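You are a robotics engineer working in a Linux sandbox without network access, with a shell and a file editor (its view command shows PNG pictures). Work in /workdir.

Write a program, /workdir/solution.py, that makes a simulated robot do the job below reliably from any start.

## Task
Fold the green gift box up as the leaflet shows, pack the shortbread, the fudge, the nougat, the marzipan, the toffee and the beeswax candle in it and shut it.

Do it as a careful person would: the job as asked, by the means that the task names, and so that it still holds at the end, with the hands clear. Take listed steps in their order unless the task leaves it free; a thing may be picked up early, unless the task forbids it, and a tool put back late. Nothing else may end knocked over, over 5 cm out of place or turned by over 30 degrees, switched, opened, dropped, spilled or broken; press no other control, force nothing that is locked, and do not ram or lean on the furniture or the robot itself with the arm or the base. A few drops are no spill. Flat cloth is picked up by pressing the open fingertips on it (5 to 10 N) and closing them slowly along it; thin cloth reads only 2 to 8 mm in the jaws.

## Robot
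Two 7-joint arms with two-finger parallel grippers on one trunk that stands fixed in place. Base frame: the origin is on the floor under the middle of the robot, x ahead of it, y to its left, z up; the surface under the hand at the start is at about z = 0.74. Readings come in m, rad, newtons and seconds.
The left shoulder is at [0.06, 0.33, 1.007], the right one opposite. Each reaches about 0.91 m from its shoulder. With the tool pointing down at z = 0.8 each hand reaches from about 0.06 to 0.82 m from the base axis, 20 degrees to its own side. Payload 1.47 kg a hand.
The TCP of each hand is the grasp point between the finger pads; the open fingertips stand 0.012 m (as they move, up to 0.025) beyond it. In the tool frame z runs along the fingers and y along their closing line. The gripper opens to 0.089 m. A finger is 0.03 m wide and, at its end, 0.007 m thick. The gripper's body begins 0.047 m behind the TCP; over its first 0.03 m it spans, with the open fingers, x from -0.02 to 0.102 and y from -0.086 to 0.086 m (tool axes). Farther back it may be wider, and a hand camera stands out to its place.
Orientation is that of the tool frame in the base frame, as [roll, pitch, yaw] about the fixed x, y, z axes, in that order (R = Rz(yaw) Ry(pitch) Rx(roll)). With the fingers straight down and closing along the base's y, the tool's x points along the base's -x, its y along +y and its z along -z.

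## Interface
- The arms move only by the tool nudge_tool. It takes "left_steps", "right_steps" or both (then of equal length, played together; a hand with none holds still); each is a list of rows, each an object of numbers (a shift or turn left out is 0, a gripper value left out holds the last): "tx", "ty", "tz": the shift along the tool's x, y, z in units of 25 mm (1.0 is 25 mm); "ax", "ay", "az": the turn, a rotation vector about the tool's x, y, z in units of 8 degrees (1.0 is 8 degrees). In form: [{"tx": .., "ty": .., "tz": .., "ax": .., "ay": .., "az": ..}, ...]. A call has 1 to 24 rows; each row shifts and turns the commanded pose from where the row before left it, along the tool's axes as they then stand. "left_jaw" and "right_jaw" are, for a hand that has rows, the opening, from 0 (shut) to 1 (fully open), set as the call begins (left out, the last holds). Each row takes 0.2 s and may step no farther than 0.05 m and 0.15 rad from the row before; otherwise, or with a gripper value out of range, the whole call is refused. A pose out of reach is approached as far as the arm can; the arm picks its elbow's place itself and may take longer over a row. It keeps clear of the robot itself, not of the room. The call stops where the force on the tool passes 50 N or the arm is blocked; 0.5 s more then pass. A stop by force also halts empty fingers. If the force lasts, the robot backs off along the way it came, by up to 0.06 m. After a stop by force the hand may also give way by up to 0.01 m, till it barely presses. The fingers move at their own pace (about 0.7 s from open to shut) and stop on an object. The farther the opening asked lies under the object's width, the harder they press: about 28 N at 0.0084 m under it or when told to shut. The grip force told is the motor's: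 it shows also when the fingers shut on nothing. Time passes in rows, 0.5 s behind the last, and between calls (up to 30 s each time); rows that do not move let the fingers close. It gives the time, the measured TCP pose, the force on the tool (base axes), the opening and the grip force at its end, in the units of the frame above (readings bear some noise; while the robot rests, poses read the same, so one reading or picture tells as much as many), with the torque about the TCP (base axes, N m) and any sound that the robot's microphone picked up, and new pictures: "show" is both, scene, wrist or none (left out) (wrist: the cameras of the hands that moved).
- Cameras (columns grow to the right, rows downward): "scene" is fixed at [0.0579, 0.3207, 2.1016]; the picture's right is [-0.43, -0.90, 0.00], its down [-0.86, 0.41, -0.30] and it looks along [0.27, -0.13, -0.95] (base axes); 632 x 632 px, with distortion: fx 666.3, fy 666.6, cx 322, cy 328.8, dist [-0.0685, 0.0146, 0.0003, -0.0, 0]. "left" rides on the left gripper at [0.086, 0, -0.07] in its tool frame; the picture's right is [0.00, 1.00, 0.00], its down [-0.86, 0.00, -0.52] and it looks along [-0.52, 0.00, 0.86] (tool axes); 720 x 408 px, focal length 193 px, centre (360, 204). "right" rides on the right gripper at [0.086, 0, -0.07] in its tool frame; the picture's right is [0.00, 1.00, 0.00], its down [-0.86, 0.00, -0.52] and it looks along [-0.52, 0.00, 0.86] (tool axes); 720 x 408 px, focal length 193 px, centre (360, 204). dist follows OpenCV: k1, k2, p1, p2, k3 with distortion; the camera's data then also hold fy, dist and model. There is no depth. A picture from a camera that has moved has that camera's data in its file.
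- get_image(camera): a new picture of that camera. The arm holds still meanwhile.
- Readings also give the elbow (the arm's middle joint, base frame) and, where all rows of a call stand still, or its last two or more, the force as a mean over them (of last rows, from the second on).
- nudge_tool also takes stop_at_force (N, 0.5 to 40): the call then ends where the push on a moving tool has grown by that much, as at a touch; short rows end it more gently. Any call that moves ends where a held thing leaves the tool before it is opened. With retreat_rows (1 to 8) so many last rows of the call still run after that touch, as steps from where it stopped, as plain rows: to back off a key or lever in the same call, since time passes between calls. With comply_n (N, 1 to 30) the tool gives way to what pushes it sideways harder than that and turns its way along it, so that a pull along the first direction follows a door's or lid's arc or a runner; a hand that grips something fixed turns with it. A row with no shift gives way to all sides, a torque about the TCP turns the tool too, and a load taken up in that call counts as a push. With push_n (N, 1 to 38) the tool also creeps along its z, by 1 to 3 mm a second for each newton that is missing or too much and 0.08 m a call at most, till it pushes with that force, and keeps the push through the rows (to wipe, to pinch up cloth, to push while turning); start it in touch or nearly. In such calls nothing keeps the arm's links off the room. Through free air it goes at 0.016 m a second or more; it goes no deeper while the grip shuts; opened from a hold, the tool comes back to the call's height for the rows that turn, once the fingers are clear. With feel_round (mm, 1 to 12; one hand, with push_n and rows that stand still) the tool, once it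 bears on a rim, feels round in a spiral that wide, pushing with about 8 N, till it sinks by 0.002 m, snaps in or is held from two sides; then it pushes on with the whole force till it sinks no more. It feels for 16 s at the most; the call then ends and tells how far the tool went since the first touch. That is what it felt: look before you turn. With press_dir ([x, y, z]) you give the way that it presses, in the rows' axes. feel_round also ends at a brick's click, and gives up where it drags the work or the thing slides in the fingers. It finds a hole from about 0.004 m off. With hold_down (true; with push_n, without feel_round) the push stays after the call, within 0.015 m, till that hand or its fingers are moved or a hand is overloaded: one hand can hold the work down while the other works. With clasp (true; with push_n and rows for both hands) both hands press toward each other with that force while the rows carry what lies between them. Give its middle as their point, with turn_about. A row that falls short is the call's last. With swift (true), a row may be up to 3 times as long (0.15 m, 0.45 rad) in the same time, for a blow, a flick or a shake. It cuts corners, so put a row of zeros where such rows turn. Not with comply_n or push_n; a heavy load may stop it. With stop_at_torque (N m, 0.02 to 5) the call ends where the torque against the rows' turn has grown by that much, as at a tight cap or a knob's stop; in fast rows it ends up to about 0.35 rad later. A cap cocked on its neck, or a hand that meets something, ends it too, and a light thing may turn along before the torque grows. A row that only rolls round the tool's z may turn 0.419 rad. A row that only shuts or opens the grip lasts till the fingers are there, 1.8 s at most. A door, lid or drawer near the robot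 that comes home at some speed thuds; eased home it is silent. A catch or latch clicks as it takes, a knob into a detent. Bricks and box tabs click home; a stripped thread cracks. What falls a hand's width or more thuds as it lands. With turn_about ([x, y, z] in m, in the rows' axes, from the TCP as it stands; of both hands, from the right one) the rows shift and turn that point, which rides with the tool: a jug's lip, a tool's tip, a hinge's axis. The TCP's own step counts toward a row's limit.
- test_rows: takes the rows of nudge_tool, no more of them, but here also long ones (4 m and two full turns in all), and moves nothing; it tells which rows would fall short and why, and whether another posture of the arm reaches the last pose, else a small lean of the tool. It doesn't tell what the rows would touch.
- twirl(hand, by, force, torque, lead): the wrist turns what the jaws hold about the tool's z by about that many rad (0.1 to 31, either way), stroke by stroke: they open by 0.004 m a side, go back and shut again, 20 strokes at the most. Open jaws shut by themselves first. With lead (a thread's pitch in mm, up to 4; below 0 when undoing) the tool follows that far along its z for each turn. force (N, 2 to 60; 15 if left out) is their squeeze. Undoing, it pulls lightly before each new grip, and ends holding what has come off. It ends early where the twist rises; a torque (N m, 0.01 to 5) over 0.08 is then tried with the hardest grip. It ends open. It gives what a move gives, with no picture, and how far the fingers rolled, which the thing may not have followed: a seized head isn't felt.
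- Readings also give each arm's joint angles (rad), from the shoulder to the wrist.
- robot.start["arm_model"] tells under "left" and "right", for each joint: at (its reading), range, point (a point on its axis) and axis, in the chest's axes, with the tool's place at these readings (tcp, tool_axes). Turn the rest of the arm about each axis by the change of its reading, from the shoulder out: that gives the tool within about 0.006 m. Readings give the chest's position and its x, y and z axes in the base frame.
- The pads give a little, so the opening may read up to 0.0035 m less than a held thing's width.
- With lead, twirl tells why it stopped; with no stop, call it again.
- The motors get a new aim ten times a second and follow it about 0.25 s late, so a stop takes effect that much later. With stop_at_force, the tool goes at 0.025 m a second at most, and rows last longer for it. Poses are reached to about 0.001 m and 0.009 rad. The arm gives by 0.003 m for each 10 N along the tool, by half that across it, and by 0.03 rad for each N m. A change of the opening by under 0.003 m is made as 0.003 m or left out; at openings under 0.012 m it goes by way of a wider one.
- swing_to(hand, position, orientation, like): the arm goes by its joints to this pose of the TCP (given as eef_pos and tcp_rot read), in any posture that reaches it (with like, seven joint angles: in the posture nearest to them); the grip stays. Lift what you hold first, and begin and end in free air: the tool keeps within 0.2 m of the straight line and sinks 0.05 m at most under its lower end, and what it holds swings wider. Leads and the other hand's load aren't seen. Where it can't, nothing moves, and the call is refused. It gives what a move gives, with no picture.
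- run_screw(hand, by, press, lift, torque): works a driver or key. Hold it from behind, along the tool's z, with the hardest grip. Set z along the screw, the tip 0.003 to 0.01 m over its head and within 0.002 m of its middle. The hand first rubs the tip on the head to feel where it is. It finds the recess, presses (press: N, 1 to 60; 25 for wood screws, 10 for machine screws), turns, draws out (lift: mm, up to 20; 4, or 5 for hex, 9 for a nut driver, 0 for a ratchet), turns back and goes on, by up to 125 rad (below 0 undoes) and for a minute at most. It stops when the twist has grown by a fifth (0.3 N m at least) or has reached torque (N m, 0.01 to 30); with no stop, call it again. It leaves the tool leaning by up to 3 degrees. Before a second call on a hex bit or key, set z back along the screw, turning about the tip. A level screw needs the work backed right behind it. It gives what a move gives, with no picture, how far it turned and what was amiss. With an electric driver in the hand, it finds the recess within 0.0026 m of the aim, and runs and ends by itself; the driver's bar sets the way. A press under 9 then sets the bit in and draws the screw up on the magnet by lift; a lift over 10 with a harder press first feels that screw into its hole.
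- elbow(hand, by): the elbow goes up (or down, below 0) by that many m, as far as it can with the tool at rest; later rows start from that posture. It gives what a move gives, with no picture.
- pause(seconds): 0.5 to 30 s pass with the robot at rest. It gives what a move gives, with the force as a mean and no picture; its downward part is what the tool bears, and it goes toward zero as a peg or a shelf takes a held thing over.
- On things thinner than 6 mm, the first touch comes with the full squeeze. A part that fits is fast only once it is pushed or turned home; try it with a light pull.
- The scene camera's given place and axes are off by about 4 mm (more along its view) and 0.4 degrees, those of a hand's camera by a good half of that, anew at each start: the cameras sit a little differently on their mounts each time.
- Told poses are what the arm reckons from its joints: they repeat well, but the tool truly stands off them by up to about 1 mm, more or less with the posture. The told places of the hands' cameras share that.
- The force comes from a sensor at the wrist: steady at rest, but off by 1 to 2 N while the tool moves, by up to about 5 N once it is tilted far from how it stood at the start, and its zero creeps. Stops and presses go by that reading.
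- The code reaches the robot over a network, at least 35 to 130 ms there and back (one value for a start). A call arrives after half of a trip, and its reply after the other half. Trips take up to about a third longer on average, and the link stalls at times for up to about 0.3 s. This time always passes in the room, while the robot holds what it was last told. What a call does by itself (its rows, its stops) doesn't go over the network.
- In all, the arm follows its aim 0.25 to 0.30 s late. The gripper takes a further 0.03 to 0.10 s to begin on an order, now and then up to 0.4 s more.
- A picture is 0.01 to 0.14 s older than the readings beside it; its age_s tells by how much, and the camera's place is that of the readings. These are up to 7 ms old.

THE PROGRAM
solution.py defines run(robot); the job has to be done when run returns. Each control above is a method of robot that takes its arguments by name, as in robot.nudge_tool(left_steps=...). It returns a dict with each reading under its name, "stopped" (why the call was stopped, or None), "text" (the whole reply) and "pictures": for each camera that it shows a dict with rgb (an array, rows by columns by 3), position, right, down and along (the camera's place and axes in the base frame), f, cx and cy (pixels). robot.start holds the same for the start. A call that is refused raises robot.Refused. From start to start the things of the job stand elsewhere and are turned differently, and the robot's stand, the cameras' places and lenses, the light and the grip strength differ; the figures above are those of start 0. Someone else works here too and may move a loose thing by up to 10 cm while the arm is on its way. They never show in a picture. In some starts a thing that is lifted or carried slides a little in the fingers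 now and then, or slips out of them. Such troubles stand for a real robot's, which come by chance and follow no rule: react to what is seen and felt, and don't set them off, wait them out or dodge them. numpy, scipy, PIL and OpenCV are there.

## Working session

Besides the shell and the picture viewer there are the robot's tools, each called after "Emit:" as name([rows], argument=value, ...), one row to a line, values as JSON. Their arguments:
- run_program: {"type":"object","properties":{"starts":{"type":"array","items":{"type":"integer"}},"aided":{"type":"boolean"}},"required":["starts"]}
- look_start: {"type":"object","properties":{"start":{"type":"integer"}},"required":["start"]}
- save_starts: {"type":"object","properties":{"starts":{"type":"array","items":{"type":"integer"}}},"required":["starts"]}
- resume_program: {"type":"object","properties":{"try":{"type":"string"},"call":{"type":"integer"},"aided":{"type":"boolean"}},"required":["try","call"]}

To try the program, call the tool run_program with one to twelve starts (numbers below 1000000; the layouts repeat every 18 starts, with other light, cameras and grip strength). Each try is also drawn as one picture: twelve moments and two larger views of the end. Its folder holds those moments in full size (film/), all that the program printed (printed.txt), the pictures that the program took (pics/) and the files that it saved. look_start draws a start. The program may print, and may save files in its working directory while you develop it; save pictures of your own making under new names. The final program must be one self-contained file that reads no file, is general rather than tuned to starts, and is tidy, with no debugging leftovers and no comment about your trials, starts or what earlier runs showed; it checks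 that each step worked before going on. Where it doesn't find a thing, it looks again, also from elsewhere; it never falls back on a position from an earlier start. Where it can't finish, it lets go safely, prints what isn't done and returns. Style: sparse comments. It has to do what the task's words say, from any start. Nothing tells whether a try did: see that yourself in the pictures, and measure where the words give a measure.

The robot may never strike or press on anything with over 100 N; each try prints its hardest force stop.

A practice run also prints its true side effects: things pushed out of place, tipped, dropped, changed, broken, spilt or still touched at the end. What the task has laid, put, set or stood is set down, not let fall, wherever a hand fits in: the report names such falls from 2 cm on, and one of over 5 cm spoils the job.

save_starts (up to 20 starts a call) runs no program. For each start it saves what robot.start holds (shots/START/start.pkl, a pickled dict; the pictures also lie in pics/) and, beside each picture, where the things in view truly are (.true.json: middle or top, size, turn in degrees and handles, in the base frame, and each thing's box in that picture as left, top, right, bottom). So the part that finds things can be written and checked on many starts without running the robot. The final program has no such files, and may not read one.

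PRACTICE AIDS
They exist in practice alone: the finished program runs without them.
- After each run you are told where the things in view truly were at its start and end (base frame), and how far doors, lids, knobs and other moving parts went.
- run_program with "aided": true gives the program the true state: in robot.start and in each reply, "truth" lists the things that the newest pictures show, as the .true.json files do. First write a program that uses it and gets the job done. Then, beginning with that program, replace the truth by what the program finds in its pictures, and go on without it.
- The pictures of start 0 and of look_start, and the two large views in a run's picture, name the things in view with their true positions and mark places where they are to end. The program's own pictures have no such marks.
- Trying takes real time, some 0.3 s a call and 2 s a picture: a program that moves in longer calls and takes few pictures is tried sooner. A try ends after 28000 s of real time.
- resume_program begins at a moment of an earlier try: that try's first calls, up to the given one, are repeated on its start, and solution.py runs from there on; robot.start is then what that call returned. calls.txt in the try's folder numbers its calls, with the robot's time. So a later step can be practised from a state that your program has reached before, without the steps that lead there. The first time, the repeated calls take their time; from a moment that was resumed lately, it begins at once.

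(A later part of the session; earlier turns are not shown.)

```bash
cd /workdir; cat src/e_job.py | head -330
```

```text
# A point of the crease, the azimuth in which the flap lies from it, its length, and how far it is folded over.
# The tuck is creased only lightly: its spring is what keeps the lid shut.
FLAPS = {'near side': (V(-HALF_U, -0.005, 0), 180, 0.049, 169), 'far side': (V(HALF_U, 0.005, 0), 0, 0.049, 169),
         'near wing': (V(-0.0925, 0.205, 0), 180, 0.04, 169), 'far wing': (V(0.0925, 0.205, 0), 0, 0.04, 169),
         'inner wall': (V(0, -0.128, 0), 270, 0.05, 140), 'tuck': (V(0, 0.269, 0), 90, 0.041, 100)}
SLOTS = {'shortbread': (-0.052, 0.03), 'fudge': (0.002, 0.033), 'nougat': (0.052, 0.03),
         'marzipan': (0.002, -0.03), 'toffee': (-0.05, -0.031), 'beeswax candle': (0.053, -0.031)}
FRONT, BACK = V(0, -HALF_V, CARD / 2), V(0, HALF_V, CARD / 2)
# To slide the box: where a wall is pinched, the azimuth along that wall, and the x, y and yaw that suit both arms best.
BY_SIDE = V(-HALF_U, 0, 0.028), 270, V(0.47, 0.14, 8)
BY_FRONT = V(0, -0.0735, 0.028), 0, V(0.47, 0.02, 8)


def flap_turn(out, cam, skew, tilt):
    return rot(az(out), skew) @ ori(cam, tilt, out)


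def pad(M, out, w):
    """The lower corner of the pad that lies towards azimuth out."""
    return V(lowest(M)[0], np.sign(M[:, 1] @ az(out)) * w / 2, tip_ext(w))


class Job(Bench):
    def expect(self, angles):
        for name, angle in angles.items():
            for full in self.box.names:
                if full.endswith(name):
                    self.box[full] = angle

    def until(self, what, step, *args):
        """Repeat a step till it reports that it has worked."""
        note('STEP', what, args[:1])  # DEV
        self.doing = what
        for _ in range(8):
            try:
                self.moor()
                if step(*args):
                    return
            except Stopped:
                self.back_off()
                self.see(*self.creases)
            note('RETRY')  # DEV
        raise Failed('repeating it does not help')

    def check(self, angles):
        """Look at the creases in work, which should now stand at about these angles."""
        self.expect(angles)
        self.see(*self.creases)

    def lift_edge(self, h, hinge, out, length, M, rest, force=15, w=0.055):
        """Bear on a flap's cut edge with one pad and take it up along its arc. Returns where its crease was felt."""
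        g, o, tip = self.g, az(out), pad(M, out, w)
        inward = lambda a: (M.T @ -radial(out, a)).tolist()

        def arc(goal, rows):
            d = self.at(h, touch) - hinge
            now = np.degrees(np.arctan2(d[2], o @ d))
            load = lambda a: self.axes @ (radial(out, a) * force - radial(out, a + 90) * 4 * np.clip((a - rest) / 15, 0, 1))
            path = [g.loaded(h, self.P(hinge + length * radial(out, a), M, touch), load(a), touch)[0] for a in np.linspace(now, goal, rows + 1)]
            g.move({h: [g.shifted(h, x - path[0]) for x in path[1:]]}, push_n=force, press_dir=inward((now + goal) / 2 - 5))
            self.rep(h, f'a{goal}', touch)  # DEV

        for _ in range(3):
            touch = tip - V(0, 0, length * np.sin(D(rest)))
            p = hinge + o * (length * np.cos(D(rest)) + 0.004) - 0.0006 * UP
            g.move({h: [self.P(hinge + o * (length + 0.004) + 0.005 * UP, M, tip)]})
            g.tare(h)
            g.move({h: [self.P(p, M, tip), self.P(p - 0.007 * o, M, tip)]}, step=0.003)
            self.rep(h, 'in', touch)  # DEV
            g.move({h: [g.shifted(h, 0.0003 * k * UP) for k in range(1, 4)]}, push_n=force + 1, press_dir=inward(rest))
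            self.rep(h, 'in', touch)  # DEV
            if self.force(h) @ o > 0.4 * force:
                hinge = hinge + o * np.clip(o @ (self.at(h, touch) - hinge) - length + 0.002, -0.003, 0.003) * (rest == 0)
                arc(42, 5)
            bears = self.force(h) @ radial(out, 42) > 0.4 * force and self.at(h, touch)[2] > 0.015
            if bears:
                arc(72, 3)
            p, high = self.at(h, tip), length + 0.012
            g.move({h: [self.P(x, M, tip) for x in (p, V(*p[:2], high) + 0.01 * o, hinge + o * (length + 0.004) + high * UP)]}, step=0.015)
            if bears:
                break
            rest = max(rest, 3)
        return hinge

    def over(self, hinge, out, length, cam, skew, tilt, a):
        """The back of the shut fingers against a flap that stands at angle a."""
        M = flap_turn(out, cam, skew, np.interp(a, (40, 120), (3, tilt)))
        back = V(lowest(M)[0], -np.sign(M[:, 1] @ az(out)) * 0.007, TIP[2])
        return self.P(hinge + CARD / 2 * (UP + radial(out, a - 90)) + 0.675 * length * radial(out, a), M, back)

    def squash(self, hinge, out, length, cam, skew, tilt):
        M = flap_turn(out, cam, skew, min(tilt, 14))
        return [self.P(hinge + CARD / 2 * UP + r * length * radial(out, a) + n * radial(out, a - 90), M, lowest(M))
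                for a, r, n in ((135, 0.65, 0.003), (150, 0.78, 0.0015), (160, 0.82, 0.0015), (169, 0.82, 0.0015))]

    def flap(self, name, spots, least):
        """Fold a flap up and well over, as it springs back."""
        g, (hinge, out, length, most) = self.g, FLAPS[name]
        far, self.creases = 135 if most > 150 else most, [name] + [name[:-4] + ear for ear in ('front ear', 'back ear') if 'side' in name]
        ways = []
        for skew, tilt, h, cam in product((0, 12, -12, 24, -24), (25, 13), [OTHER[h] for h in spots], (out + 90, out - 90)):
            M, how = flap_turn(out, cam, skew, 5), (hinge, out, length, cam, skew, tilt)
            edge = hinge + az(out) * (length + 0.004)
            keys = [self.P(p, M, pad(M, out, 0.055)) for p in (edge + 0.06 * UP, edge, hinge + length * radial(out, 85))]
            keys += [self.over(*how, a) for a in (90, far)] + self.squash(*how)[-1:] * (most > 150)
            ways.append(Way(h, 0.055, keys, how[3:], (abs(skew) + 25 - tilt) / 60 + 0.02 * ((az(cam)[1] > 0.5) == (h == R))))
        way = self.arrange(ways, self.stances(spots))
        h, (cam, skew, tilt) = way.hand, way.detail
        if self.box[name] < 25:
            hinge = self.lift_edge(h, hinge, out, length, flap_turn(out, cam, skew, 5), max(0, self.box[name] - 3))
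        M, p, how = flap_turn(out, cam, skew, 3), hinge + az(out) * (length + 0.008), (hinge, out, length, cam, skew, tilt)
        g.move({h: [self.P(p + (length + 0.011) * UP, M)] * 2 + [self.P(p + 0.01 * UP, M, V(lowest(M)[0], 0, TIP[2]))]}, jaw={h: 0}, step=0.02)
        g.move({h: [self.over(*how, a) for a in np.linspace(27, far, 8)]}, step=0.012)
        self.rep(h, 'over')  # DEV
        if most > 150:
            g.move({h: self.squash(*how)}, step=0.005)
            self.rep(h, 'squash', snap=True)  # DEV
        g.wait(2 if most > 150 else 0.5)
        back = [self.over(*how, a) for a in np.linspace(far - 20, 62, 5)]
        g.move({h: back + [raised(back[-1], 0.045)] * 2}, step=0.015)
        self.check({name: 66, 'wall top': 6} if name == 'inner wall' else dict(zip(self.creases, (0.53 * most, -37, -37))))
        return self.box[name] > least

    def ear_pose(self, su, sv, M, a):
        e = V(-su * np.sin(D(a)), sv * np.cos(D(a)), 0)
        n = V(-su * np.cos(D(a)), -sv * np.sin(D(a)), 0)
        stand = CARD / 2 + 0.015 * abs(M[:, 0] @ n) + 0.007 * abs(M[:, 1] @ n) + max(0, -0.022 * M[:, 2] @ n)
        slant = np.interp(a, (-58, -35), (0.004, 0))
        z = np.interp(a, (40, 100), (0.007, 0.019)) + (M @ (TIP - lowest(M)))[2]
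        return self.P(V(su * HALF_U, sv * 0.0733, z) + 0.04 * e - (stand + slant) * n, M)

    def ear(self, su, sv):
        """Sweep an ear round; low down, so that the side does not give way instead."""
        end, out = 'far' if su > 0 else 'near', 90 - 90 * su
        name = f"{end} {'back' if sv > 0 else 'front'} ear"
        self.creases = name, end + ' side'
        ways = []
        for (h, own), to in product(((L, 90), (R, 270)), [out + su * sv * t for t in (0, 35, 70, -30)]):
            for cam, lean in [(own + t, 10) for t in (0, 45, -45, 90, -90)] + [(to + t, 20) for t in (180, 0, 150, 210)]:
                M = ori(cam, lean, to)
                keys = [self.ear_pose(su, sv, M, a) for a in (-58, -20, 20, 60, 110, 163)]
                cost = lean / 200 + 0.05 * (1 - az(cam) @ az(own)) + 0.1 * (1 - az(to) @ az(out + su * sv * 15))
                ways.append(Way(h, 0, [raised(keys[0], 0.06)] + keys + [raised(keys[3], 0.065)], M, cost))
        way = self.arrange(ways, self.stances({L: [(0, 0.05), (0.045, 0.02), (0.04, 0.15)], R: [(0, -0.05), (-0.035, -0.02), (-0.06, -0.115)]}))
        g, h, at = self.g, way.hand, lambda a: self.ear_pose(su, sv, way.detail, a)
        note('ear', su, sv, np.round(split(way.detail)[1]), np.round(np.degrees(split(way.detail)[0])))  # DEV
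        g.move({h: [at(-58)]}, step=0.025)
        g.move({h: [at(a) for a in np.linspace(-38, 163, 11)] + [at(163)]}, step=0.018)
        self.rep(h, 'ear')  # DEV
        g.move({h: [at(a) for a in (140, 115, 90, 72)] + [raised(at(72), 0.06)] * 2}, step=0.02)
        self.check({name: 82, end + ' side': self.box[end + ' side'] - 5})
        return self.box[name] > 68

    def front_wall(self):
        """Take the front wall by its creased inner wall and stand it up."""
        g, box, self.creases = self.g, self.box, ('front wall', 'inner wall')
        first = min(box['front wall'], 60)
        slope = np.clip(first + box['wall top'] + box['inner wall'], 75, 100)

        def grasp(cam, skew, a, r=0.025):
            b = np.interp(a, (first, 91), (slope, 90))
            return self.P(FRONT + 0.0515 * radial(270, a) + r * radial(270, b), flap_turn(270, cam, skew, 90 - b))

        ways = [Way(R, 0.045, [grasp(cam, skew, first, 0.07), grasp(cam, skew, first), grasp(cam, skew, 91)], (cam, skew), abs(skew) / 60)
                for skew in (0, -10, -20, 10) for cam in (0, 180)]
        cam, skew = self.arrange(ways, self.stances({L: [(0, 0.05)]})).detail
        g.move({R: [grasp(cam, skew, first)]}, step=0.02)
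        g.grip(R, 0)
        self.rep(R, f'pinch {g.width(R)}')  # DEV
        g.move({R: [grasp(cam, skew, a) for a in np.linspace(first, 91, 8)[1:]]}, step=0.008)
        self.rep(R, 'raised')  # DEV
        g.wait(2)
        M = flap_turn(270, cam, skew, 0)
        g.move({R: [g.cmd[R], self.P(V(0, -0.095, 0.08), M), self.P(V(0, -0.105, 0.115), M)]}, jaw={R: 0.05}, step=0.012)
        self.check({'front wall': 46, 'wall top': 6, 'inner wall': 30})
        return box['front wall'] > 30

    def roll(self):
        """One finger rolls the inner wall over the front ears and down; the other keeps the front wall upright."""
        g, box, w, self.creases = self.g, self.box, 0.043, ('front wall', 'inner wall')

        def path(cam, skew):
            turns = [(V(0, v, z), flap_turn(270, cam, skew, tilt)) for v, z, tilt in (
                (-0.145, 0.115, 20), (-0.14, 0.072, 30), (-0.118, 0.072, 35), (-0.092, 0.078, 38), (-0.062, 0.076, 40),
                (-0.0425, 0.065, 34), (-0.0405, 0.052, 25), (-0.046, 0.038, 11), (-0.053, 0.0305, 0))]
            return [self.P(p, M, pad(M, 90, w) * (0, 1, 1)) for p, M in turns]

        ways = [Way(R, w, path(cam, skew), (cam, skew), abs(skew) / 60) for skew in (0, -10, -20, 10) for cam in (0, 180)]
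        cam, skew = self.arrange(ways, self.stances({L: [(0, 0.05)]})).detail
        M = flap_turn(270, cam, skew, 0)
        g.move({R: path(cam, skew)[:2]})
        for part in (slice(2, 6), slice(6, 9)):  # DEV
            g.move({R: path(cam, skew)[part]}, step=0.008)  # DEV
            self.rep(R, 'roll', pad(M, 90, w) * (0, 1, 1), snap=True)  # DEV
        #FINAL g.move({R: path(cam, skew)[2:]}, step=0.008)
        for v, z, jaw in ((-0.069, 0.026, 0.03), (-0.0705, 0.022, 0.021), (-0.0725, 0.02, 0.013), (-0.0734, 0.02, 0)):
            self.straddle(V(0, v, z), M, jaw)
        locked = g.width(R) < 0.022 and self.latch(M, ori(cam, 12, 180))
        g.grip(R, 0.04)
        g.move({R: [g.shifted(R, 0.085 * UP)] * 2})
        self.check(dict(zip(('front wall', 'wall top', 'inner wall', 'front ear', 'side'), (90, 86, 94, 90, 89) if locked else (51, 6, 59, 82, 85))))
        return box['front wall'] > 80 and box['wall top'] + box['inner wall'] > 150

    def straddle(self, p, M, jaw):
        self.g.move({R: [self.P(p, M, V(0, 0, tip_ext(jaw)))] * 3}, jaw={R: jaw}, step=0.01)
        self.rep(R, f"w {jaw} {self.g.width(R)} {self.g.last['right_finger_force']}", snap=jaw == 0)  # DEV
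        return self.g.last['text'].count('click')

    def latch(self, upright, M):
        """The right hand squeezes the double wall at its foot again and again while the left bears on its top, till the tabs click."""
        g = self.g
        self.straddle(V(0, -0.069, 0.022), upright, 0.02)
        for v, jaw in ((-0.069, 0.02), (-0.0725, 0), (-0.0725, 0.0125)):
            self.straddle(V(-0.05, v, 0.011), M, jaw)
        self.let_go()
        self.expect({'front wall': 90, 'wall top': 55, 'inner wall': 121, 'front ear': 90, 'side': 88})
        views = self.pictures()
        state = self.eyes.track(self.box.state, views, ())
        self.seen((), views, state)  # DEV
        self.box.state = state
        poses = [self.P(V(0.08, -0.0715, 0.05), N, lowest(N))
                 for N in (ori(to + cam, lean, to) for to, lean, cam in product((10, 30, 55, 80), (25, 33), (0, 60, -60, 90, -90)))]
        pose = self.go([Way(L, 0, [raised(p, 0.03), p], p, 0.01 * i) for i, p in enumerate(poses)], R).detail
        g.move({L: [raised(pose, 0.008)]})
        g.tare(L)
        clicks = 0
        for down, inward in ((0.003, 0.001), (0.008, 0.003), (0.012, 0.005), (0.015, 0.006), (0.018, 0.007), (0.021, 0.008)):
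            g.move({L: [(pose[0] + self.axes @ V(0, inward, -down), pose[1])]}, step=0.003)
            self.rep(L, f'press {down}', lowest(pose[1]))  # DEV
            clicks += g.last['text'].count('click')
            if g.wrench(L)[2] > 31:
                break
        for _ in range(6):
            done = clicks > 1
            clicks += self.straddle(V(-0.05, -0.0715, 0.011), M, 0.016) + self.straddle(V(-0.05, -0.073, 0.011), M, 0)
            self.rep(L, 'L', lowest(pose[1]))  # DEV
            if done:
                break
        self.straddle(V(-0.05, -0.0725, 0.011), M, 0.016)
        borne = g.wrench(L)[2] > 15
        g.move({L: [pose, raised(pose, 0.05)]})
        return clicks > 0 or borne

    def back_wall(self):
        """Crease the back wall by tipping the tray up over it; the tray stays tipped and the lid flat."""
        g, corner, self.creases = self.g, V(-0.015, 0, TIP[2]), ('base', 'back wall')
        at = lambda M, a, gap=0: self.P(BACK + (0.1551 + gap) * radial(270, a) + 0.033 * radial(270, a + 90), M, corner)
        turns = [(ori(270, lean, 270), cost) for lean, cost in ((20, 0), (12, 0.2), (28, 0.2))]
        ways = [Way(R, 0, [raised(at(M, 0, 0.008), 0.05)] + [at(M, a) for a in (0, 30, 60, 93)], M, cost) for M, cost in turns]
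        stances = [((0, 0.112, CARD), ori(90 + cam, 33, 90 + off)) for cam, off in ((0, 0), (0, 20), (0, -20), (30, 0), (-30, 0))]
        M = self.arrange(ways, {L: stances}).detail
        g.move({R: [at(M, 0, 0.008), at(M, 0, 0.002)]}, step=0.02)
        g.tare(R)
        g.move({R: [at(M, 0, -0.003)]}, step=0.003)
        for a0, a1 in ((0, 15), (15, 40), (40, 65), (65, 93)):
            g.move({R: [g.shifted(R, at(M, a)[0] - at(M, a0)[0]) for a in np.linspace(a0, a1, 6)[1:]]},
                   push_n=8, press_dir=(M.T @ -radial(270, (a0 + a1) / 2)).tolist())
            self.rep(R, f'tip {a1}', corner, snap=a1 == 93)  # DEV
        g.wait(2)
        g.move({R: [at(M, a, -0.001) for a in (80, 65, 50)] + [at(M, 45, 0.02)] + [raised(at(M, 45, 0.02), 0.04)] * 2}, step=0.02)
        self.check({'base': 38, 'back wall': 0})
        return self.box['base'] > 20

    def tray_down(self):
        """Press the tray back on to the table by its double wall, which seats that wall too."""
        g, self.creases = self.g, ('base', 'back wall')
        self.withdraw(L)
        at = lambda M, a, gap=0: self.P(BACK + 0.1503 * radial(270, a) + (0.0494 + gap) * radial(270, a + 90), M)
        turns = [(ori(cam, lean, 270), lean / 30 + abs(cam - 270) / 900) for lean in (0, 8, 16) for cam in (270, 225, 315)]
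        tipped = self.box['base']
        M = self.go([Way(R, 0, [at(M, tipped, 0.03), at(M, 0)], M, cost) for M, cost in turns]).detail
        g.move({R: [at(M, a) for a in np.linspace(tipped, 2, 5)]}, step=0.012)
        g.move({R: [at(M, 0), g.loaded(R, at(M, 0, -0.001), 36 * UP, TIP)]}, step=0.004)
        self.rep(R, 'ridge', snap=True)  # DEV
        g.move({R: [at(M, 0)] + [at(M, 0, 0.06)] * 2})
        self.check({'base': 0, 'back wall': 39, 'wall top': 87, 'inner wall': 93})
        return self.box['base'] < 8

    def grasps(self, name, views, bumps):
        """Ways to take a thing from where it lies to its slot. Where no view shows the table through it, space may be taken up."""
        g, thing, slot, ways = self.g, self.things[name], self.slot(name), []
        solid = np.vstack([self.box.outline()] + [t.outline() for other, t in self.things.items() if other != name])
        solid = np.vstack([solid - dz * UP for dz in (0, 0.02, 0.04)])
        solid = solid[solid[:, 2] > TABLE + 0.006]
        around = thing.middle + np.mgrid[-0.12:0.121:0.008, -0.12:0.121:0.008, 0.012:0.11:0.012].reshape(3, 1, -1).T
        unseen = around[~np.any([view.clear(around) for view in views], 0) & (thing.beside(around) > 0.008)]
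        for turn, shift in product(range(0, 360, 30 if thing.round else 90), V(0, 1, -1) * (0.005 if thing.round else 0.01)):
            lengthwise, cam = turn % 180 == 90 and not thing.round, thing.yaw + turn
            size = thing.size[0 if lengthwise else 1]
            for lean, to in ((0, 0), (12, cam), (12, cam + 180), (20, cam + 180), (10, cam + 90), (10, cam - 90)):
                def over(target, way):
                    M = ori(way, lean, to + way - cam)
                    return target.middle + shift * az(way) + (0.007 + 0.0002 * lean) * UP - M @ V(0, 0, tip_ext(size)), M

                pick = over(thing, cam)
                gap = beside_gripper(pick, size, solid).min()
                w = size + np.clip(gap, 0.007, 0.018)
                cost = (0.1 * lengthwise + 12 * abs(shift) + lean / 100 + abs(pick[1][2, 1]) + 60 * max(0, 0.01 - gap)
                        + 0.12 * np.sqrt((beside_gripper(pick, w, unseen) < 0.003).sum()) + sum(0.5 * (pick[1][:, 1] @ y) ** 6 for y in bumps))
                for end in slot.yaw + V(180, 0) + 90 * lengthwise:
                    place = over(slot, end)
                    tight = 60 * max(0, 0.004 - beside_gripper(place, size, solid).min())
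                    ways += [Way(h, w, [raised(pick, 0.065), pick], (size, place), cost + tight + extra - 0.04 * az(own) @ (az(cam) + az(end)))
                             for h, own, extra in ((R, 270, 0.08), (L, 90, 0.33))]
        rated = []
        for way in sorted(ways, key=lambda w: w.cost):
            if len(rated) == 40:
                break
            score = g.glance(way.hand, way.keys, way.jaw)[0] > 0.1 and g.glance(way.hand, [raised(way.detail[1], 0.062), way.detail[1]], way.jaw)[0]
            if score > 0.15:
                rated.append(way._replace(cost=way.cost + 1 - score))
        return rated

    def slot(self, name):
        return self.things[name]._replace(middle=self.centre + self.axes @ V(*SLOTS[name], CARD), yaw=self.box.state[2] + 90)

    def spot(self, name, views, expected, gap):
        """Look closely at a thing; tells whether it lies as expected."""
        thing = self.eyes.find(name, views, expected.middle, 0.025)
        self.spotted(name, views, thing)  # DEV
        self.things[name] = thing if thing.score > 0.5 else expected
        return thing.score > 0.5 and thing.near(expected, gap)

    def seek(self, name):
        """Look down on where a thing was last, and if need be all over the table. Returns the views."""
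        places, views = [self.centre + V(x, y, 0) for x, y in ((0, -0.25), (0, 0), (0.08, -0.4), (-0.1, -0.3))], []
        if name in self.things:
            places.insert(0, self.things.pop(name).middle)
```

```bash
cd /workdir; sed -n '331,$p' src/e_job.py; cat src/z_dev.py; cat b.sh
```

```text
        for place in places:
            for shift in (V(0, -0.03, 0), V(0.11, 0.05, 0)):
                self.look_down(R, place + shift, 0.19, -75)
                views += self.pictures([R])
            self.find_things([other for other in THINGS if not self.packed(other)], views[-2:])
            if name in self.things:
                return views
        raise Failed(f'the {name} is not found')

    def pack(self, name, bumps):
        g, self.creases = self.g, ['back wall']
        views = self.seek(name)
        self.take_stock()
        planned, box = self.things[name], self.box.state[:3].copy()
        way = self.go(self.grasps(name, views, bumps))
        h, (size, place), (p, M) = way.hand, way.detail, way.keys[1]
        for height, step in ((0.028, 0.02), (0, 0.005)):
            if not self.spot(name, self.pictures([h]), planned, 0.012):
                return False
            thing = self.things[name]
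            turn = rot(UP, (thing.yaw - planned.yaw + 90) % 180 - 90)
            pose = raised((thing.middle + turn @ (p - planned.middle), turn @ M), height + CARD * self.packed(name))
            if g.move({h: [pose] * 2}, step=step, stop_at_force=8):
                bumps.append(M[:, 1])
                return False
        for w in np.arange(size - 0.005, 0.01, -0.005)[:4]:
            g.grip(h, w)
            self.rep(h, f"grip {size} {g.width(h)} {g.last[h + '_finger_force']}")  # DEV
            if self.holds(h, 7):
                break
        else:
            raise Stopped('the fingers shut on nothing')
        g.carrying, size = h, g.width(h)
        del self.things[name]
        carried = (not g.move({h: [g.shifted(h, 0.065 * UP)]}, step=0.02) and self.holds(h)
                   and self.go([Way(h, g.jaw[h], [raised(place, 0.062), place], None, 0)]) and self.holds(h) and self.set_down(h, place, box))
        g.carrying = None
        g.grip(h, size + 0.009)
        p, M = g.cmd[h]
        g.move({h: [(V(*p[:2], TABLE + 0.11), M)] * 2}, step=0.02)
        self.things[name] = thing._replace(middle=V(*p[:2], TABLE))
        return carried and self.spot(name, self.pictures([h]), self.slot(name), 0.01)

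    def set_down(self, h, place, box):
        g = self.g
        self.see()
        turn = rot(UP, self.box.state[2] - box[2])
        place = self.centre + turn @ (place[0] - V(*box[:2], TABLE)), turn @ place[1]
        if g.move({h: [raised(place, 0.062), raised(place, 0.028)]}, step=0.02):
            return False
        g.move({h: [raised(place, 0.008), raised(place, 0.004), raised(place, 0.002), place]}, step=0.004, stop_at_force=5)
        self.rep(h, f"set {g.width(h)} {g.last[h + '_finger_force']}")  # DEV
        return self.holds(h)

    def shut(self):
        """The left hand swings the lid over and cradles it while the right leads the tuck in behind the front wall."""
        g, w, self.creases = self.g, 0.085, ('back wall', 'lid', 'tuck')
        now = self.box['back wall'], min(self.box['lid'], 55)

        def behind(N, wall, lid, along, gap=0):
            p = BACK + 0.0483 * radial(90, wall) + along * radial(90, wall + lid) + (CARD / 2 + gap) * radial(90, wall + lid - 90)
            return self.P(p, N, V(0, -np.sign(N[1, 1]) * (w / 2 + 0.005), tip_ext(w)))

        def cradle(N, z, v=0.079):
            return self.P(V(0, v, z), N, V(0, np.sign(N[1, 1]) * w / 2, tip_ext(w)))

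        def swing(N):
            stages = ((45, 1, 0.13, 0.012), (60, 4, 0.125, 0.004), (75, 8, 0.12), (90, 12, 0.11), (90, 25, 0.1), (90, 42, 0.09), (90, 55, 0.085))
            approach = [(*now, np.interp(sum(now), (60, 145), (along, 0.085)), gap) for along, gap in ((0.19, 0.05), (0.13, 0.03), (0.13, 0.025))]
            return [behind(N, *a) for a in approach + [s for s in stages if sum(s[:2]) > sum(now)]]

        ways = [Way(L, w, [raised(swing(N)[0], 0.05)] + swing(N) + [cradle(N, 0.024)], N, 0) for N in (ori(0, 30, 90), ori(180, 30, 90))]
        N = self.arrange(ways, {R: [((0, -0.0991, 0.039), ori(270, 30, 270))]}, 11).detail
        g.move({L: swing(N)[:2]}, step=0.02)
        g.move({L: swing(N)[2:]}, step=0.012)
        self.rep(L, 'pushed', snap=True)  # DEV
        g.move({L: [cradle(N, 0.052, 0.083), cradle(N, 0.041)]}, step=0.005)
        self.rep(L, 'cradle', snap=True)  # DEV
        at = lambda v, z: self.P(V(0, v, z), ori(270, 8, 270), V(-0.015, 0, TIP[2]))
        (p, M), self.held = g.pose(R), None
        g.move({R: [(p + self.axes @ d, M) for d in (V(0, 0, 0), V(0, -0.004, 0.002), V(0, -0.025, 0.005))] + [at(-0.105, 0.085)]}, step=0.008)
        self.rep(R, 'outside', snap=True)  # DEV
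        g.move({R: [at(-0.092, 0.083), at(-0.083, 0.068), at(-0.075, 0.06), at(-0.0625, 0.056)]}, step=0.005)
        self.rep(R, 'tucked', snap=True)  # DEV
        g.move({L: [cradle(N, 0.024)]}, step=0.004)
        self.rep(L, 'down', snap=True)  # DEV
        g.move({R: [at(-0.085, 0.056), at(-0.085, 0.095), at(-0.045, 0.095), at(-0.045, 0.06), at(-0.045, 0.048)]}, step=0.01)
        self.rep(R, 'home', snap=True)  # DEV
        g.move({L: [g.shifted(L, self.axes @ V(0, 0.02, 0.07))]}, step=0.015)
        g.move({R: [g.shifted(R, self.axes @ V(0, -0.04, 0.07))]}, step=0.015)
        g.wait(3)
        self.check({'back wall': 88, 'lid': 91, 'tuck': 87, 'back ear': 90})
        return self.box['back wall'] + self.box['lid'] > 176

    def fold(self):
        base = {L: [(0.045, 0.02), (0, 0.05)], R: [(-0.035, -0.02), (0, -0.05)]}
        lid = {L: [(0, 0.2), (0.03, 0.2), (0.04, 0.24)], R: [(0, 0.17), (-0.03, 0.17), (0.03, 0.17)]}
        self.until('folding the near side', self.flap, 'near side', base, 78)
        self.mooring, self.moored = BY_SIDE, None
        self.until('folding the far side', self.flap, 'far side', base, 78)
        for su, sv in ((1, 1), (-1, 1), (-1, -1), (1, -1)):
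            self.until('folding an ear', self.ear, su, sv)
        self.until('creasing the inner wall', self.flap, 'inner wall', {L: [(0, 0.05)]}, 45)
        self.until('raising the front wall', self.front_wall)
        self.until('locking the front wall', self.roll)
        self.mooring, self.moored = BY_FRONT, None
        self.until('creasing the back wall', self.back_wall)
        self.mooring = None
        for name, least in (('far wing', 84), ('near wing', 84), ('tuck', 30)):
            self.until(f'folding the {name}', self.flap, name, lid, least)
        self.until('setting the tray down', self.tray_down)
        self.mooring = BY_FRONT

    def fill(self):
        missing = list(THINGS)
        for _ in range(3):
            for name in missing:
                self.until(f'packing the {name}', self.pack, name, [])
            self.look_down(R, self.centre + self.axes @ V(0, 0.06, 0), 0.17)
            views = self.pictures([R])
            missing = [name for name in THINGS if not self.spot(name, views, self.slot(name), 0.018)]
            if not missing:
                return
        raise Failed('not seen in the box: ' + ', '.join(missing))

    def withdraw(self, *hands):
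        self.let_go()
        for h in hands:
            self.go([Way(h, self.g.jaw[h], [self.g.park(h)], None, 0)])


def run(robot):
    job = Job(robot)
    try:
        job.survey()
        job.fold()
        job.fill()
        job.until('shutting the lid', job.shut)
        job.withdraw(L, R)
        note('DONE')  # DEV
    except (Failed, robot.Refused) as why:
        note('FAILED', why)  # DEV
        print(f'Not done: {job.doing} and all that follows ({why}).')
        with suppress(Failed, robot.Refused):
            job.back_off()


import pickle, time
np.set_printoptions(precision=3, suppress=True, linewidth=200)
_f = open('log.txt', 'w')
_h = open('hist.pkl', 'wb')
TRUTH, CALLS, FRESH = {}, [0], set()
NAMES = {'left side': 'near side', 'right side': 'far side', 'left front ear': 'near front ear', 'right front ear': 'far front ear',
         'left back ear': 'near back ear', 'right back ear': 'far back ear', 'left lid wing': 'near wing', 'right lid wing': 'far wing', 'lid flap': 'tuck'}
SNAP = True


def note(*a):
    _f.write(' '.join(str(x) for x in a) + '\n'); _f.flush()


def keep(*a):
    pickle.dump(a, _h); _h.flush()


def learn(o):
    for t in o.get('truth', []) or []:
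        n = t['name'][15:] if 'now' in t else t['name']
        TRUTH[NAMES.get(n, n)] = t; FRESH.add(NAMES.get(n, n))


def trace(g, control, args):
    o = g.last; CALLS[0] += 1; FRESH.clear()
    for l in o['text'].split('\n'):
        if l.strip() and not l.startswith(('clock', 'left_', 'right_', 'chest', 'stopped in', 'left joints', 'right joints')) and 'stops so far' not in l: note('   |', l[:220])
    if o['stopped']: note('   stopped:', o['stopped'][:150])
    keep('call', CALLS[0], control, {k: v for k, v in args.items() if 'steps' not in k}, {k: v for k, v in o.items() if k not in ('pictures', 'text', 'truth')})
    gap = segment_gaps(*[g.arm[h].capsules(g.joints(h), g.width(h)) for h in (L, R)]).min()
    if gap < 0.008: note(f'   GAP {gap:.3f}')


def short(n):
    return n if ' ' not in n else ''.join(w[0] for w in n.split()) + ('g' if 'wing' in n else '')


def angles():
    return ' '.join(f"{short(n)}={t['now']:.0f}" for n, t in sorted(TRUTH.items()) if n in FRESH and 'now' in t and abs(t['now']) > 0.5)


def _pictures(s, hands=(L, R)):
    views = []
    for h in hands:
        o = s.robot.get_image(camera=h); CALLS[0] += 1; learn(o); views += s.eyes.views(o)
        views[-1].number = CALLS[0]
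    return views


def cams(views):
    return [(v.hand, getattr(v, 'number', 0), {k: x for k, x in v.picture.items() if k != 'rgb'}) for v in views]


def _rep(s, h, tag='', point=TIP, snap=False):
    if snap and SNAP and TRUTH and not DRY(s):
        views = s.pictures([R if h == R or tag in ('pushed', 'cradle', 'down') else L])
        keep('snap', CALLS[0], tag, cams(views), s.box.state.copy(), dict(TRUTH), set(FRESH), dict(s.eyes.mount), s.eyes.gain)
    note(f"#{CALLS[0]} {tag} t={s.g.last['clock']} {h[0]} p={np.round(s.at(h, point) * 1000, 1)} F={np.round(s.force(h), 1)} ", angles())


def DRY(s):
    return getattr(s.robot, 'dry', False) is True


def true_state(s):
    x = s.box.state.copy(); b = TRUTH['green gift box']
    for n in s.box.names:
        if n in FRESH and (s.box[n] or abs(TRUTH[n]['now']) > 3): x[s.box.slot(n)] = TRUTH[n]['now']
    x[:3] = *b['centre'][:2], b['yaw']
    if b['tilt'] > 5:
        x[:2] -= HALF_V * (1 - np.cos(D(b['tilt']))) * az(b['yaw'] + 90)[:2]
        x[s.box.slot('base')] = b['tilt']; x[s.box.slot('back wall')] = 0
    return x


def _seen(s, folded, views, state=None):
    if DRY(s): return None
    st = s.box.state if state is None else state
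    keep('see', CALLS[0], folded, cams(views), s.box.state.copy(), dict(TRUTH), set(FRESH), dict(s.eyes.mount), s.eyes.gain)
    keep('job', CALLS[0], {n: tuple(t) for n, t in s.things.items()}, s.held, (s.g.fence, s.g.slopes), dict(s.g.cmd), dict(s.g.jaw), dict(s.g.zero), st)
    text = f"#{CALLS[0]} see {folded} t={s.g.last['clock']} agree={s.eyes.agreement(st, views).sum(1).round()} d={((st - s.box.state)[:3] * (1000, 1000, 1)).round(1)}"
    if not TRUTH:
        note(text, ' '.join(f'{short(n)}={st[s.box.slot(n)]:.0f}' for n in s.box.names if st[s.box.slot(n)]))
        return state
    x = true_state(s); e = st - x
    note(text, 'err', (e[:3] * (1000, 1000, 1)).round(1), ' '.join(f'{short(n)}={x[i]:.0f}' + (f'({e[i]:+.0f})' if abs(e[i]) > 3 else '') + '?' * (n not in FRESH and n != 'base') for n in s.box.names for i in [s.box.slot(n)] if st[i] or x[i]))


def _spotted(s, name, views, sighting):
    if DRY(s): return
    keep('spot', CALLS[0], name, cams(views), s.box.state.copy(), dict(TRUTH), set(FRESH), dict(s.eyes.mount), s.eyes.gain, tuple(sighting))
    text = f'#{CALLS[0]} spot{len(views)} {name.split()[-1]} {sighting.score:.2f} local {(s.local(sighting.middle) * 1000).round(1)} {sighting.yaw}' + ' SIDE' * (sighting.size != THINGS[name])
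    if name in FRESH:
        t = TRUTH[name]; text += f" err {((sighting.middle[:2] - t['centre'][:2]) * 1000).round(1)} {(sighting.yaw - t['yaw'] + 90) % 180 - 90:.0f} tilt {t['tilt']} z {t['foot_top_z']}"
    note(text)


Bench.rep, Bench.seen, Bench.pictures, Bench.spotted = _rep, _seen, _pictures, _spotted
cd /workdir; cat src/a_kin.py src/b_eyes.py src/c_rig.py src/d_bench.py src/e_job.py src/z_dev.py "$@" > solution.py
```

```bash
cd /workdir; cat src/b_eyes.py
```

```text
TABLE = 0.74
STAND = 0.27
CARD = 0.003
HALF_U, HALF_V = 0.0965, 0.0768
THINGS = {'shortbread': (0.058, 0.036, 0.02), 'fudge': (0.056, 0.03, 0.02), 'nougat': (0.058, 0.026, 0.02),
          'marzipan': (0.052, 0.028, 0.019), 'toffee': (0.043, 0.043, 0.019), 'beeswax candle': (0.038, 0.038, 0.021)}
# The least brightness, then rows of saturation, lowest hue and highest hue.
COLOURS = {'shortbread': (0.3, (0, -90, 270), (0.07, -90, 270), (0.12, 25, 90), (0.4, 36, 52)),
           'fudge': (0.15, (0.15, 5, 24), (1, 0, 9)),
           'nougat': (0.15, (0.15, 175, 230), (0.9, 175, 230)),
           'marzipan': (0.15, (0.12, -35, 18), (0.3, -28, 11), (0.45, -22, 3), (0.7, -12, 2)),
           'toffee': (0.05, (0.25, 18, 27.5), (0.7, 15, 26), (1, 8, 25)),
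           'beeswax candle': (0.15, (0.4, 42, 70), (0.75, 35, 60), (1, 26, 52))}


def radial(out, deg):
    return az(out) * np.cos(D(deg)) + UP * np.sin(D(deg))


class Thing(namedtuple('Thing', 'score middle yaw size')):
    """A sighting: how sure it is (up to 1), the middle of the foot, the yaw, and the size as the thing lies."""

    @property
    def round(self):
        return self.size[0] == self.size[1]

    def beside(self, P):
        """How far points lie outside the footprint."""
        q = np.abs((P - self.middle) @ rot(UP, self.yaw))[..., :2]
        return np.linalg.norm(q, axis=-1) - self.size[0] / 2 if self.round else (q - V(*self.size[:2]) / 2).max(-1)

    def outline(self):
        half = V(*self.size) / 2
        ring = np.clip([az(a) * (half[0] if self.round else 0.04) for a in range(0, 360, 10)], -half, half)
        return self.middle + ring @ rot(UP, self.yaw).T + self.size[2] * UP

    def near(self, other, gap):
        turn = 0 if self.round else (self.yaw - other.yaw + 90) % 180 - 90
        return self.size == other.size and np.linalg.norm(self.middle - other.middle) < gap and abs(turn) < 12


def blank():
    """The flat blank's panels in the box's frame: name -> (parent, outline); the first edge is the crease."""
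    band = lambda u, v0, v1, u1=None: [(-u, v0), (u, v0), (u1 or u, v1), (-(u1 or u), v1)]
    panels = {'base': (None, band(HALF_U, HALF_V, -HALF_V)),
              'front wall': ('base', band(HALF_U, -HALF_V, -0.1247)),
              'wall top': ('front wall', band(0.0935, -0.1247, -0.1316)),
              'inner wall': ('wall top', band(0.0935, -0.1316, -0.1785, 0.092)),
              'back wall': (None, band(HALF_U, HALF_V, 0.125)),
              'lid': ('back wall', band(0.0925, 0.125, 0.269)),
              'tuck': ('lid', band(0.088, 0.269, 0.31, 0.076))}
    for s, end in ((-1, 'near'), (1, 'far')):
        for name, parent, outline in (
                ('side', 'base', [(HALF_U, -0.0733), (HALF_U, 0.0733), (0.1455, 0.0733), (0.1455, -0.0733)]),
                ('front ear', end + ' side', [(0.0985, -0.0733), (0.1435, -0.0733), (0.1435, -0.1135), (0.1335, -0.1335), (0.0985, -0.1335)]),
                ('back ear', end + ' side', [(0.0985, 0.0733), (0.1435, 0.0733), (0.1435, 0.11), (0.1335, 0.13), (0.0985, 0.13)]),
                ('wing', 'lid', [(0.0925, 0.131), (0.0925, 0.262), (0.1325, 0.248), (0.1325, 0.176), (0.1205, 0.156), (0.1055, 0.139)])):
            panels[f'{end} {name}'] = parent, [(s * u, v) for u, v in outline]
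    return panels


class Box:
    """The box as hinged panels. Its state is x, y, yaw and the angle of each crease (degrees)."""

    def __init__(self):
        panels = blank()
        self.names = list(panels)
        self.parent = [self.names.index(p) if p else -1 for p, _ in panels.values()]
        self.faces = np.tile(V([0, 0, 1, -CARD], [0, 0, -1, 0]), (len(panels), 4, 1))
        self.crease, rim = [], []
        for k, (_, outline) in enumerate(panels.values()):
            C = np.c_[outline, np.full(len(outline), CARD / 2)]
            for e, (a, b) in enumerate(zip(C, np.roll(C, -1, 0))):
                out = unit(np.cross(b - a, UP))
                out *= np.sign(out @ (a - C.mean(0)))
                self.faces[k, e] = *out, -out @ a
                if e == 0:
                    self.crease.append((a, np.cross(UP, out)))
                n = round(np.linalg.norm(b - a) / 0.007)
                rim += [(k, e, a + (b - a) * (i + 0.5) / n + z * UP, out) for i in range(n) for z in (-CARD / 2, CARD / 2)]
        self.panel, side, self.rim, self.out = (np.array(x) for x in zip(*rim))
        joined = (self.faces @ np.c_[self.rim + 0.001 * self.out, np.ones(len(side))].T < 1e-9).all(1).any(0)
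        votes = np.zeros(self.faces.shape[:2])
        np.add.at(votes, (self.panel, side), joined - 0.5)
        self.green = votes >= 0
        self.state = np.zeros(3 + len(panels))

    def slot(self, name):
        return 3 + self.names.index(name)

    def __getitem__(self, name):
        return self.state[self.slot(name)]

    def __setitem__(self, name, angle):
        self.state[self.slot(name)] = angle

    def hangs_on(self, name):
        """For each point of the outline, whether it moves with that crease."""
        moves = []
        for own, parent in zip(self.names, self.parent):
            moves.append(own == name or (parent >= 0 and moves[parent]))
        return np.array(moves)[self.panel[1::2]]

    def spread(self, angle):
        """How far the state may be off: by angle for the creases that have been folded."""
        return np.r_[0.02, 0.02, 5, angle * (self.state[3:] != 0)]

    def frames(self, state):
        F = {-1: (rot(UP, state[2]), V(state[0], state[1], TABLE))}
        for k, (point, axis) in enumerate(self.crease):
            (M, t), turn = F[self.parent[k]], rotvec(axis * D(state[3 + k]))
            F[k] = M @ turn, t + M @ (point - turn @ point)
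        return tuple(np.array(x)[1:] for x in zip(*F.values()))

    def place(self, frames, panel, P):
        return np.einsum('nij,nj->ni', frames[0][panel], P) + frames[1][panel]

    def outline(self):
        return self.place(self.frames(self.state), self.panel[1::2], self.rim[1::2])

    def cast(self, frames, view, pixel):
        """Whether these pixels show green card, and the depth at which they meet the box."""
        M, t = frames
        normals = self.faces[..., :3] @ M.transpose(0, 2, 1)
        above = np.einsum('kej,kj->ke', normals, view.position - t) + self.faces[..., 3]
        slope = np.float32(normals) @ np.float32(view.rays(pixel).T) + 1e-12
        far = np.float32(-above[..., None]) / slope
        entry = np.where(slope < 0, far, 0)
        depth = entry.max(1)
        depth[(depth <= 0) | (depth > np.where(slope > 0, far, 9).min(1))] = 9
        k, i = depth.argmin(0), np.arange(len(pixel))
        return self.green[k, entry[k, :, i].argmax(1)] & (depth[k, i] < 9), depth[k, i]

    def edges(self, state, view):
        """The rim points that should show as an edge from green to brown: panel, place, pixel, normal, depth."""
        frames = self.frames(state)
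        pixel, depth = view.project(self.place(frames, self.panel, self.rim))
        along = view.project(self.place(frames, self.panel, self.rim + 0.001 * np.cross(self.out, UP)))[0] - pixel
        normal = along[:, ::-1] * (1, -1) / (np.linalg.norm(along, axis=1)[:, None] + 1e-9)
        i = np.flatnonzero(view.sees(pixel, depth))
        (a, near), (b, far) = (self.cast(frames, view, pixel[i] + s * normal[i]) for s in (-0.1, 0.1))
        normal[i[b]] *= -1
        i = i[(a != b) & (np.abs(np.minimum(near, far) - depth[i]) < 0.003)]
        i = i[self.cast(frames, view, pixel[i] - 2.2 * normal[i])[0] & ~self.cast(frames, view, pixel[i] + 2 * normal[i])[0]]
        return self.panel[i], self.rim[i], pixel[i], normal[i], depth[i]


class View:
    """A hand camera's picture. Its tint is above 0 on green card and below 0 on wood and cut edges."""

    def __init__(self, hand, picture, mount, gain):
        self.hand, self.picture, self.f = hand, picture, picture['f']
        self.middle = V(picture['cx'], picture['cy']) - 0.5
        self.rgb = cv2.GaussianBlur(np.float32(picture['rgb'] * gain), (0, 0), 0.6)
        red, green = self.rgb[..., 0], self.rgb[..., 1]
        self.tint = (green - red) / (green + red + 20)
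        hue, self.saturation, self.value = cv2.split(cv2.cvtColor(self.rgb / 255, cv2.COLOR_RGB2HSV))
        self.hue = (hue + 90) % 360 - 90
        brown = (np.abs(hue - 30) < 12) & (np.abs(self.saturation - 0.54) < 0.2) & (self.value > 0.15)
        self.cast = np.median(np.append(hue[brown & (self.value > 0.35)], 30)) - 30
        self.wood = brown & (np.abs(hue - self.cast - 32.5) < 6)
        self.ground = self.wood | ((np.abs(hue - self.cast - 125) < 40) & (self.tint > 0.06))
        self.set_mount(mount)

    def likeness(self, name):
        """1 where a thing's colour shows, -1 on the table and the card, about 0 on all else."""
        dark, (s, low, high) = COLOURS[name][0], np.array(COLOURS[name][1:]).T
        hue = self.hue - self.cast * (self.hue > 15)
        own = (hue > np.interp(self.saturation, s, low, 360, 360)) & (hue < np.interp(self.saturation, s, high)) & (self.value > dark)
        glare = (self.value > 0.45) * np.minimum(0.6, 3 * cv2.blur(np.float32(own), (31, 31)))
        return np.float32(np.select([own, self.ground, self.saturation * self.value > 0.2], [1, -1, -0.6], glare))

    def clear(self, P):
        """Whether the table or the card shows through these points."""
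        return self.at(cv2.erode(np.float32(self.ground), np.ones((3, 3))), P) > 0.5

    def set_mount(self, mount):
        axes = Rot.from_matrix(np.array([self.picture[k] for k in ('right', 'down', 'along')]).T).as_matrix()
        self.position, self.axes = self.picture['position'] + axes @ mount[:3], axes @ rotvec(mount[3:])

    def project(self, P):
        d = (P - self.position) @ self.axes
        return self.middle + self.f * d[..., :2] / np.maximum(d[..., 2:], 0.005), d[..., 2]

    def rays(self, pixel):
        return np.c_[(pixel - self.middle) / self.f, np.ones(len(pixel))] @ self.axes.T

    def sees(self, pixel, depth):
        return (depth > 0.02) & (pixel > 3).all(-1) & (pixel < np.array(self.tint.shape[::-1]) - 4).all(-1)

    def sample(self, image, pixel):
        pixel = np.float32(np.clip(pixel, -9, 9999))
        return cv2.remap(image, pixel[..., 0], pixel[..., 1], cv2.INTER_LINEAR)

    def at(self, image, P):
        pixel, depth = self.project(P)
        return self.sample(image, np.where(depth[..., None] > 0.02, pixel, -9))

    def find_edges(self, pixel, normal, reach):
        """How far along each normal the nearest edge from green to brown lies, and whether the place is in plain view."""
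        if not len(pixel):
            return np.zeros(0), np.zeros(0, bool)
        s = np.arange(-reach - 3, reach + 4)
        T = self.sample(self.tint, pixel[:, None] + s[:, None] * normal[:, None])
        a, b = T[:, 2:-3] - 0.04, T[:, 3:-2] - 0.04
        edge = (a > 0) & (b <= 0) & (T[:, :-5] > 0.11) & (np.minimum(np.minimum(T[:, 3:-2], T[:, 4:-1]), T[:, 5:]) < -0.045)
        where = np.where(edge, s[2:-3] + a / np.maximum(a - b, 1e-6), 99)
        plain = T[:, [reach, reach + 6]]
        return where[np.arange(len(T)), np.abs(where).argmin(1)], ((plain > 0.1) | (plain < -0.06)).all(1)


class Eyes:
    def __init__(self, start):
        self.box, self.mount, self.gain = Box(), {}, {}
        for h in (L, R):
            # The gripper's white housing fills the bottom middle of its camera's picture.
            rgb = start['pictures'][h]['rgb']
            rows, columns = rgb.shape[:2]
            white = np.median(rgb[-rows // 11:, columns // 3:-columns // 3], (0, 1)) + 1
            self.mount[h], self.gain[h] = np.zeros(6), np.clip(white[1] / white * (1.01, 1, 0.98), 0.88, 1.12)

    def views(self, reply):
        return [View(h, p, self.mount[h], self.gain[h]) for h, p in reply['pictures'].items() if h in self.mount]

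    def agreement(self, state, views):
        """For each panel, how many edge points are seen where the state has them, and how many are missed."""
        count = np.zeros((2, len(self.box.names)))
        for view in views:
            panel, _, pixel, normal, depth = self.box.edges(state, view)
            off, plain = view.find_edges(pixel, normal, 8)
            near = np.exp(-(off / (1.3 + 0.0012 * view.f / depth)) ** 4)
            count += [np.bincount(panel, w, count.shape[1]) for w in (near, plain * (1 - near))]
        return count

    def score(self, state, views):
        return self.agreement(state, views).sum(1) @ (1, -1)

    def fits(self, state, views, odds=2):
        seen, missed = self.agreement(state, views).sum(1)
        return seen > odds * max(20, missed)

    def track(self, state, views, folded):
        """Fit a state to the views; the folded creases may stand at any angle that card can rest at."""
        state = self.fit(state, views, self.box.spread(4))
        for name in folded:
            trials = np.tile(state, (52, 1))
            trials[1:, self.box.slot(name)] = np.linspace(-45 if 'ear' in name else 0.1, 107, 51)
            best = max(trials, key=lambda s: self.score(s, views) - min(0.4 * np.abs(s - state).sum(), 8))
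            if (best != state).any():
                state = self.fit(best, views, self.box.spread(3))
        return state

    def fit(self, start, views, spread, calibrate=False, reaches=(0.012, 0.009, 0.006, 0.004, 0.003, 0.002, 0.002)):
        """The state near start that best fits the edges seen; with calibrate, the camera mounts are fitted too."""
        box, n = self.box, len(start)
        x = np.r_[start, self.mount[L], self.mount[R]]
        prior = np.r_[start, np.zeros(12)]
        sigma = np.r_[spread, np.tile([0.002] * 3 + [0.004] * 3, 2) * calibrate]
        free = np.flatnonzero(sigma)

        def mounted(x):
            for view in views * calibrate:
                view.set_mount(x[n:n + 6] if view.hand == L else x[n + 6:])
            return box.frames(x)

        def across(x):
            frames = mounted(x)
            return np.concatenate([(v.project(box.place(frames, e[0], e[1]))[0] * e[3]).sum(1) for v, e in zip(views, edges)])

        for reach in reaches:
            edges = [box.edges(x, view) for view in views]
            off = np.concatenate([v.find_edges(e[2], e[3], 20)[0] for v, e in zip(views, edges)])
            zoom = np.concatenate([v.f / e[4] for v, e in zip(views, edges)])
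            weight = np.maximum(0, 1 - (off / (1.5 + reach * zoom)) ** 2) / (0.8 + 0.001 * zoom)
            now = across(x)
            J = np.array([across(x + 0.01 * sigma[i] * np.eye(len(x))[i]) - now for i in free]).T * 100 * weight[:, None]
            pull = (prior - x)[free] / sigma[free]
            x[free] += sigma[free] * np.linalg.solve(J.T @ J + np.eye(len(free)), J.T @ (weight * off) + pull)
            mounted(x)
        self.mount = {L: x[n:n + 6], R: x[n + 6:]}
        return x[:n]

    def search(self, views, span, turn):
        """The place, within span and turn of the present one, where the box covers the most green and the least wood."""
        box, proofs = self.box, []
        for view in views:
            tint = view.tint[::15, ::15].T
            proof = np.float32(tint > 0.1) - (tint < -0.05)
            proofs.append((view, 15 * np.argwhere(proof), proof[proof != 0]))

        def cover(state):
            frames = box.frames(state)
            return sum(proof @ box.cast(frames, view, pixel)[0] for view, pixel, proof in proofs)

        state, step = box.state, V(0.035, 0.035, 11)
        ticks = [range(-n, n + 1) for n in np.int32(np.round((span, span, turn) / step))]
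        for _ in range(8):
            state = max((np.r_[state[:3] + step * k, state[3:]] for k in product(*ticks)), key=cover)
            step, ticks = 0.65 * step, [(0, -1, 1)] * 3
        return state

    def back_line(self, views, things):
        """Points on the line where the free table ends behind the box."""
        x0, y0 = self.box.state[:2]
        xs, ys = x0 + np.arange(0, 0.4, 0.004), y0 + np.arange(-0.56, 0.26, 0.004)
        P = np.stack(np.meshgrid(xs, ys, TABLE), -1)[:, :, 0]
        free = np.uint8(np.any([v.at(np.float32(v.wood), P) > 0.5 for v in views], 0))
        corners = np.int32((self.box.outline()[:, :2] - (xs[0], ys[0])) / 0.004)
        cv2.fillConvexPoly(free, cv2.convexHull(corners), 1)
        for thing in things.values():
            free[np.linalg.norm(P - thing.middle, axis=-1) < 0.042] = 1
        free[:, :10] = 1
        free = cv2.morphologyEx(cv2.morphologyEx(free, cv2.MORPH_CLOSE, np.ones((7, 3))), cv2.MORPH_OPEN, np.ones((17, 1)))
        labels = cv2.connectedComponents(free, connectivity=4)[1]
        ends = np.where(labels == labels[0, 0], xs, 0).max(1)
        return np.c_[ends, ys][::3]

    def find(self, name, views, near, span):
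        """The best sighting of a thing within span of a place; it may lie flat or on its side."""
        (length, width, height), found = THINGS[name], []
        proofs = [(view, view.likeness(name)) for view in views]
        for size in ((length, width, height), (length, height, width)):
            thing = self.match(size, proofs, near, span, 0.001 if span < 0.06 else 0.003)
            found.append(thing if span < 0.06 else self.match(size, proofs, thing.middle, 0.008, 0.001))
        return found[1] if found[1].score > max(0.7, found[0].score + 0.04) else found[0]

    def match(self, size, proofs, near, span, cell):
        """What has a thing's colour both at its foot and at its top is its footprint."""
        n, m = round(0.042 / cell), round((span + 0.042) / cell)
        ticks = np.arange(-m, m + 1) * cell
        P = near + np.stack(np.meshgrid(ticks, ticks, 0), -1)[:, :, 0]
        top = P + size[2] * UP
        proof = sum(np.minimum(view.at(image, P), view.at(image, top)) for view, image in proofs)
        seen = sum(view.sees(*view.project(top)) for view, _ in proofs)
        lettering = cv2.getStructuringElement(cv2.MORPH_ELLIPSE, (round(0.009 / cell),) * 2)
        proof, found = cv2.morphologyEx(np.float32(proof / np.maximum(seen, 1)), cv2.MORPH_CLOSE, lettering), []
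        for yaw in np.arange(0, 180, 2000 * cell) if size[0] > size[1] else [0]:
            out = Thing(0, P[n, n], yaw, size).beside(P[:2 * n + 1, :2 * n + 1])
            inner = np.clip(0.5 - out / cell, 0, 1)
            ring = np.clip(0.5 - (out - 0.006) / cell, 0, 1) - inner
            _, score, _, (j, i) = cv2.minMaxLoc(cv2.matchTemplate(proof, np.float32(inner / inner.sum() - ring / ring.sum()) / 2, cv2.TM_CCORR))
            found.append(Thing(score, P[i + n, j + n], yaw, size))
        return max(found, key=lambda thing: thing.score)
```

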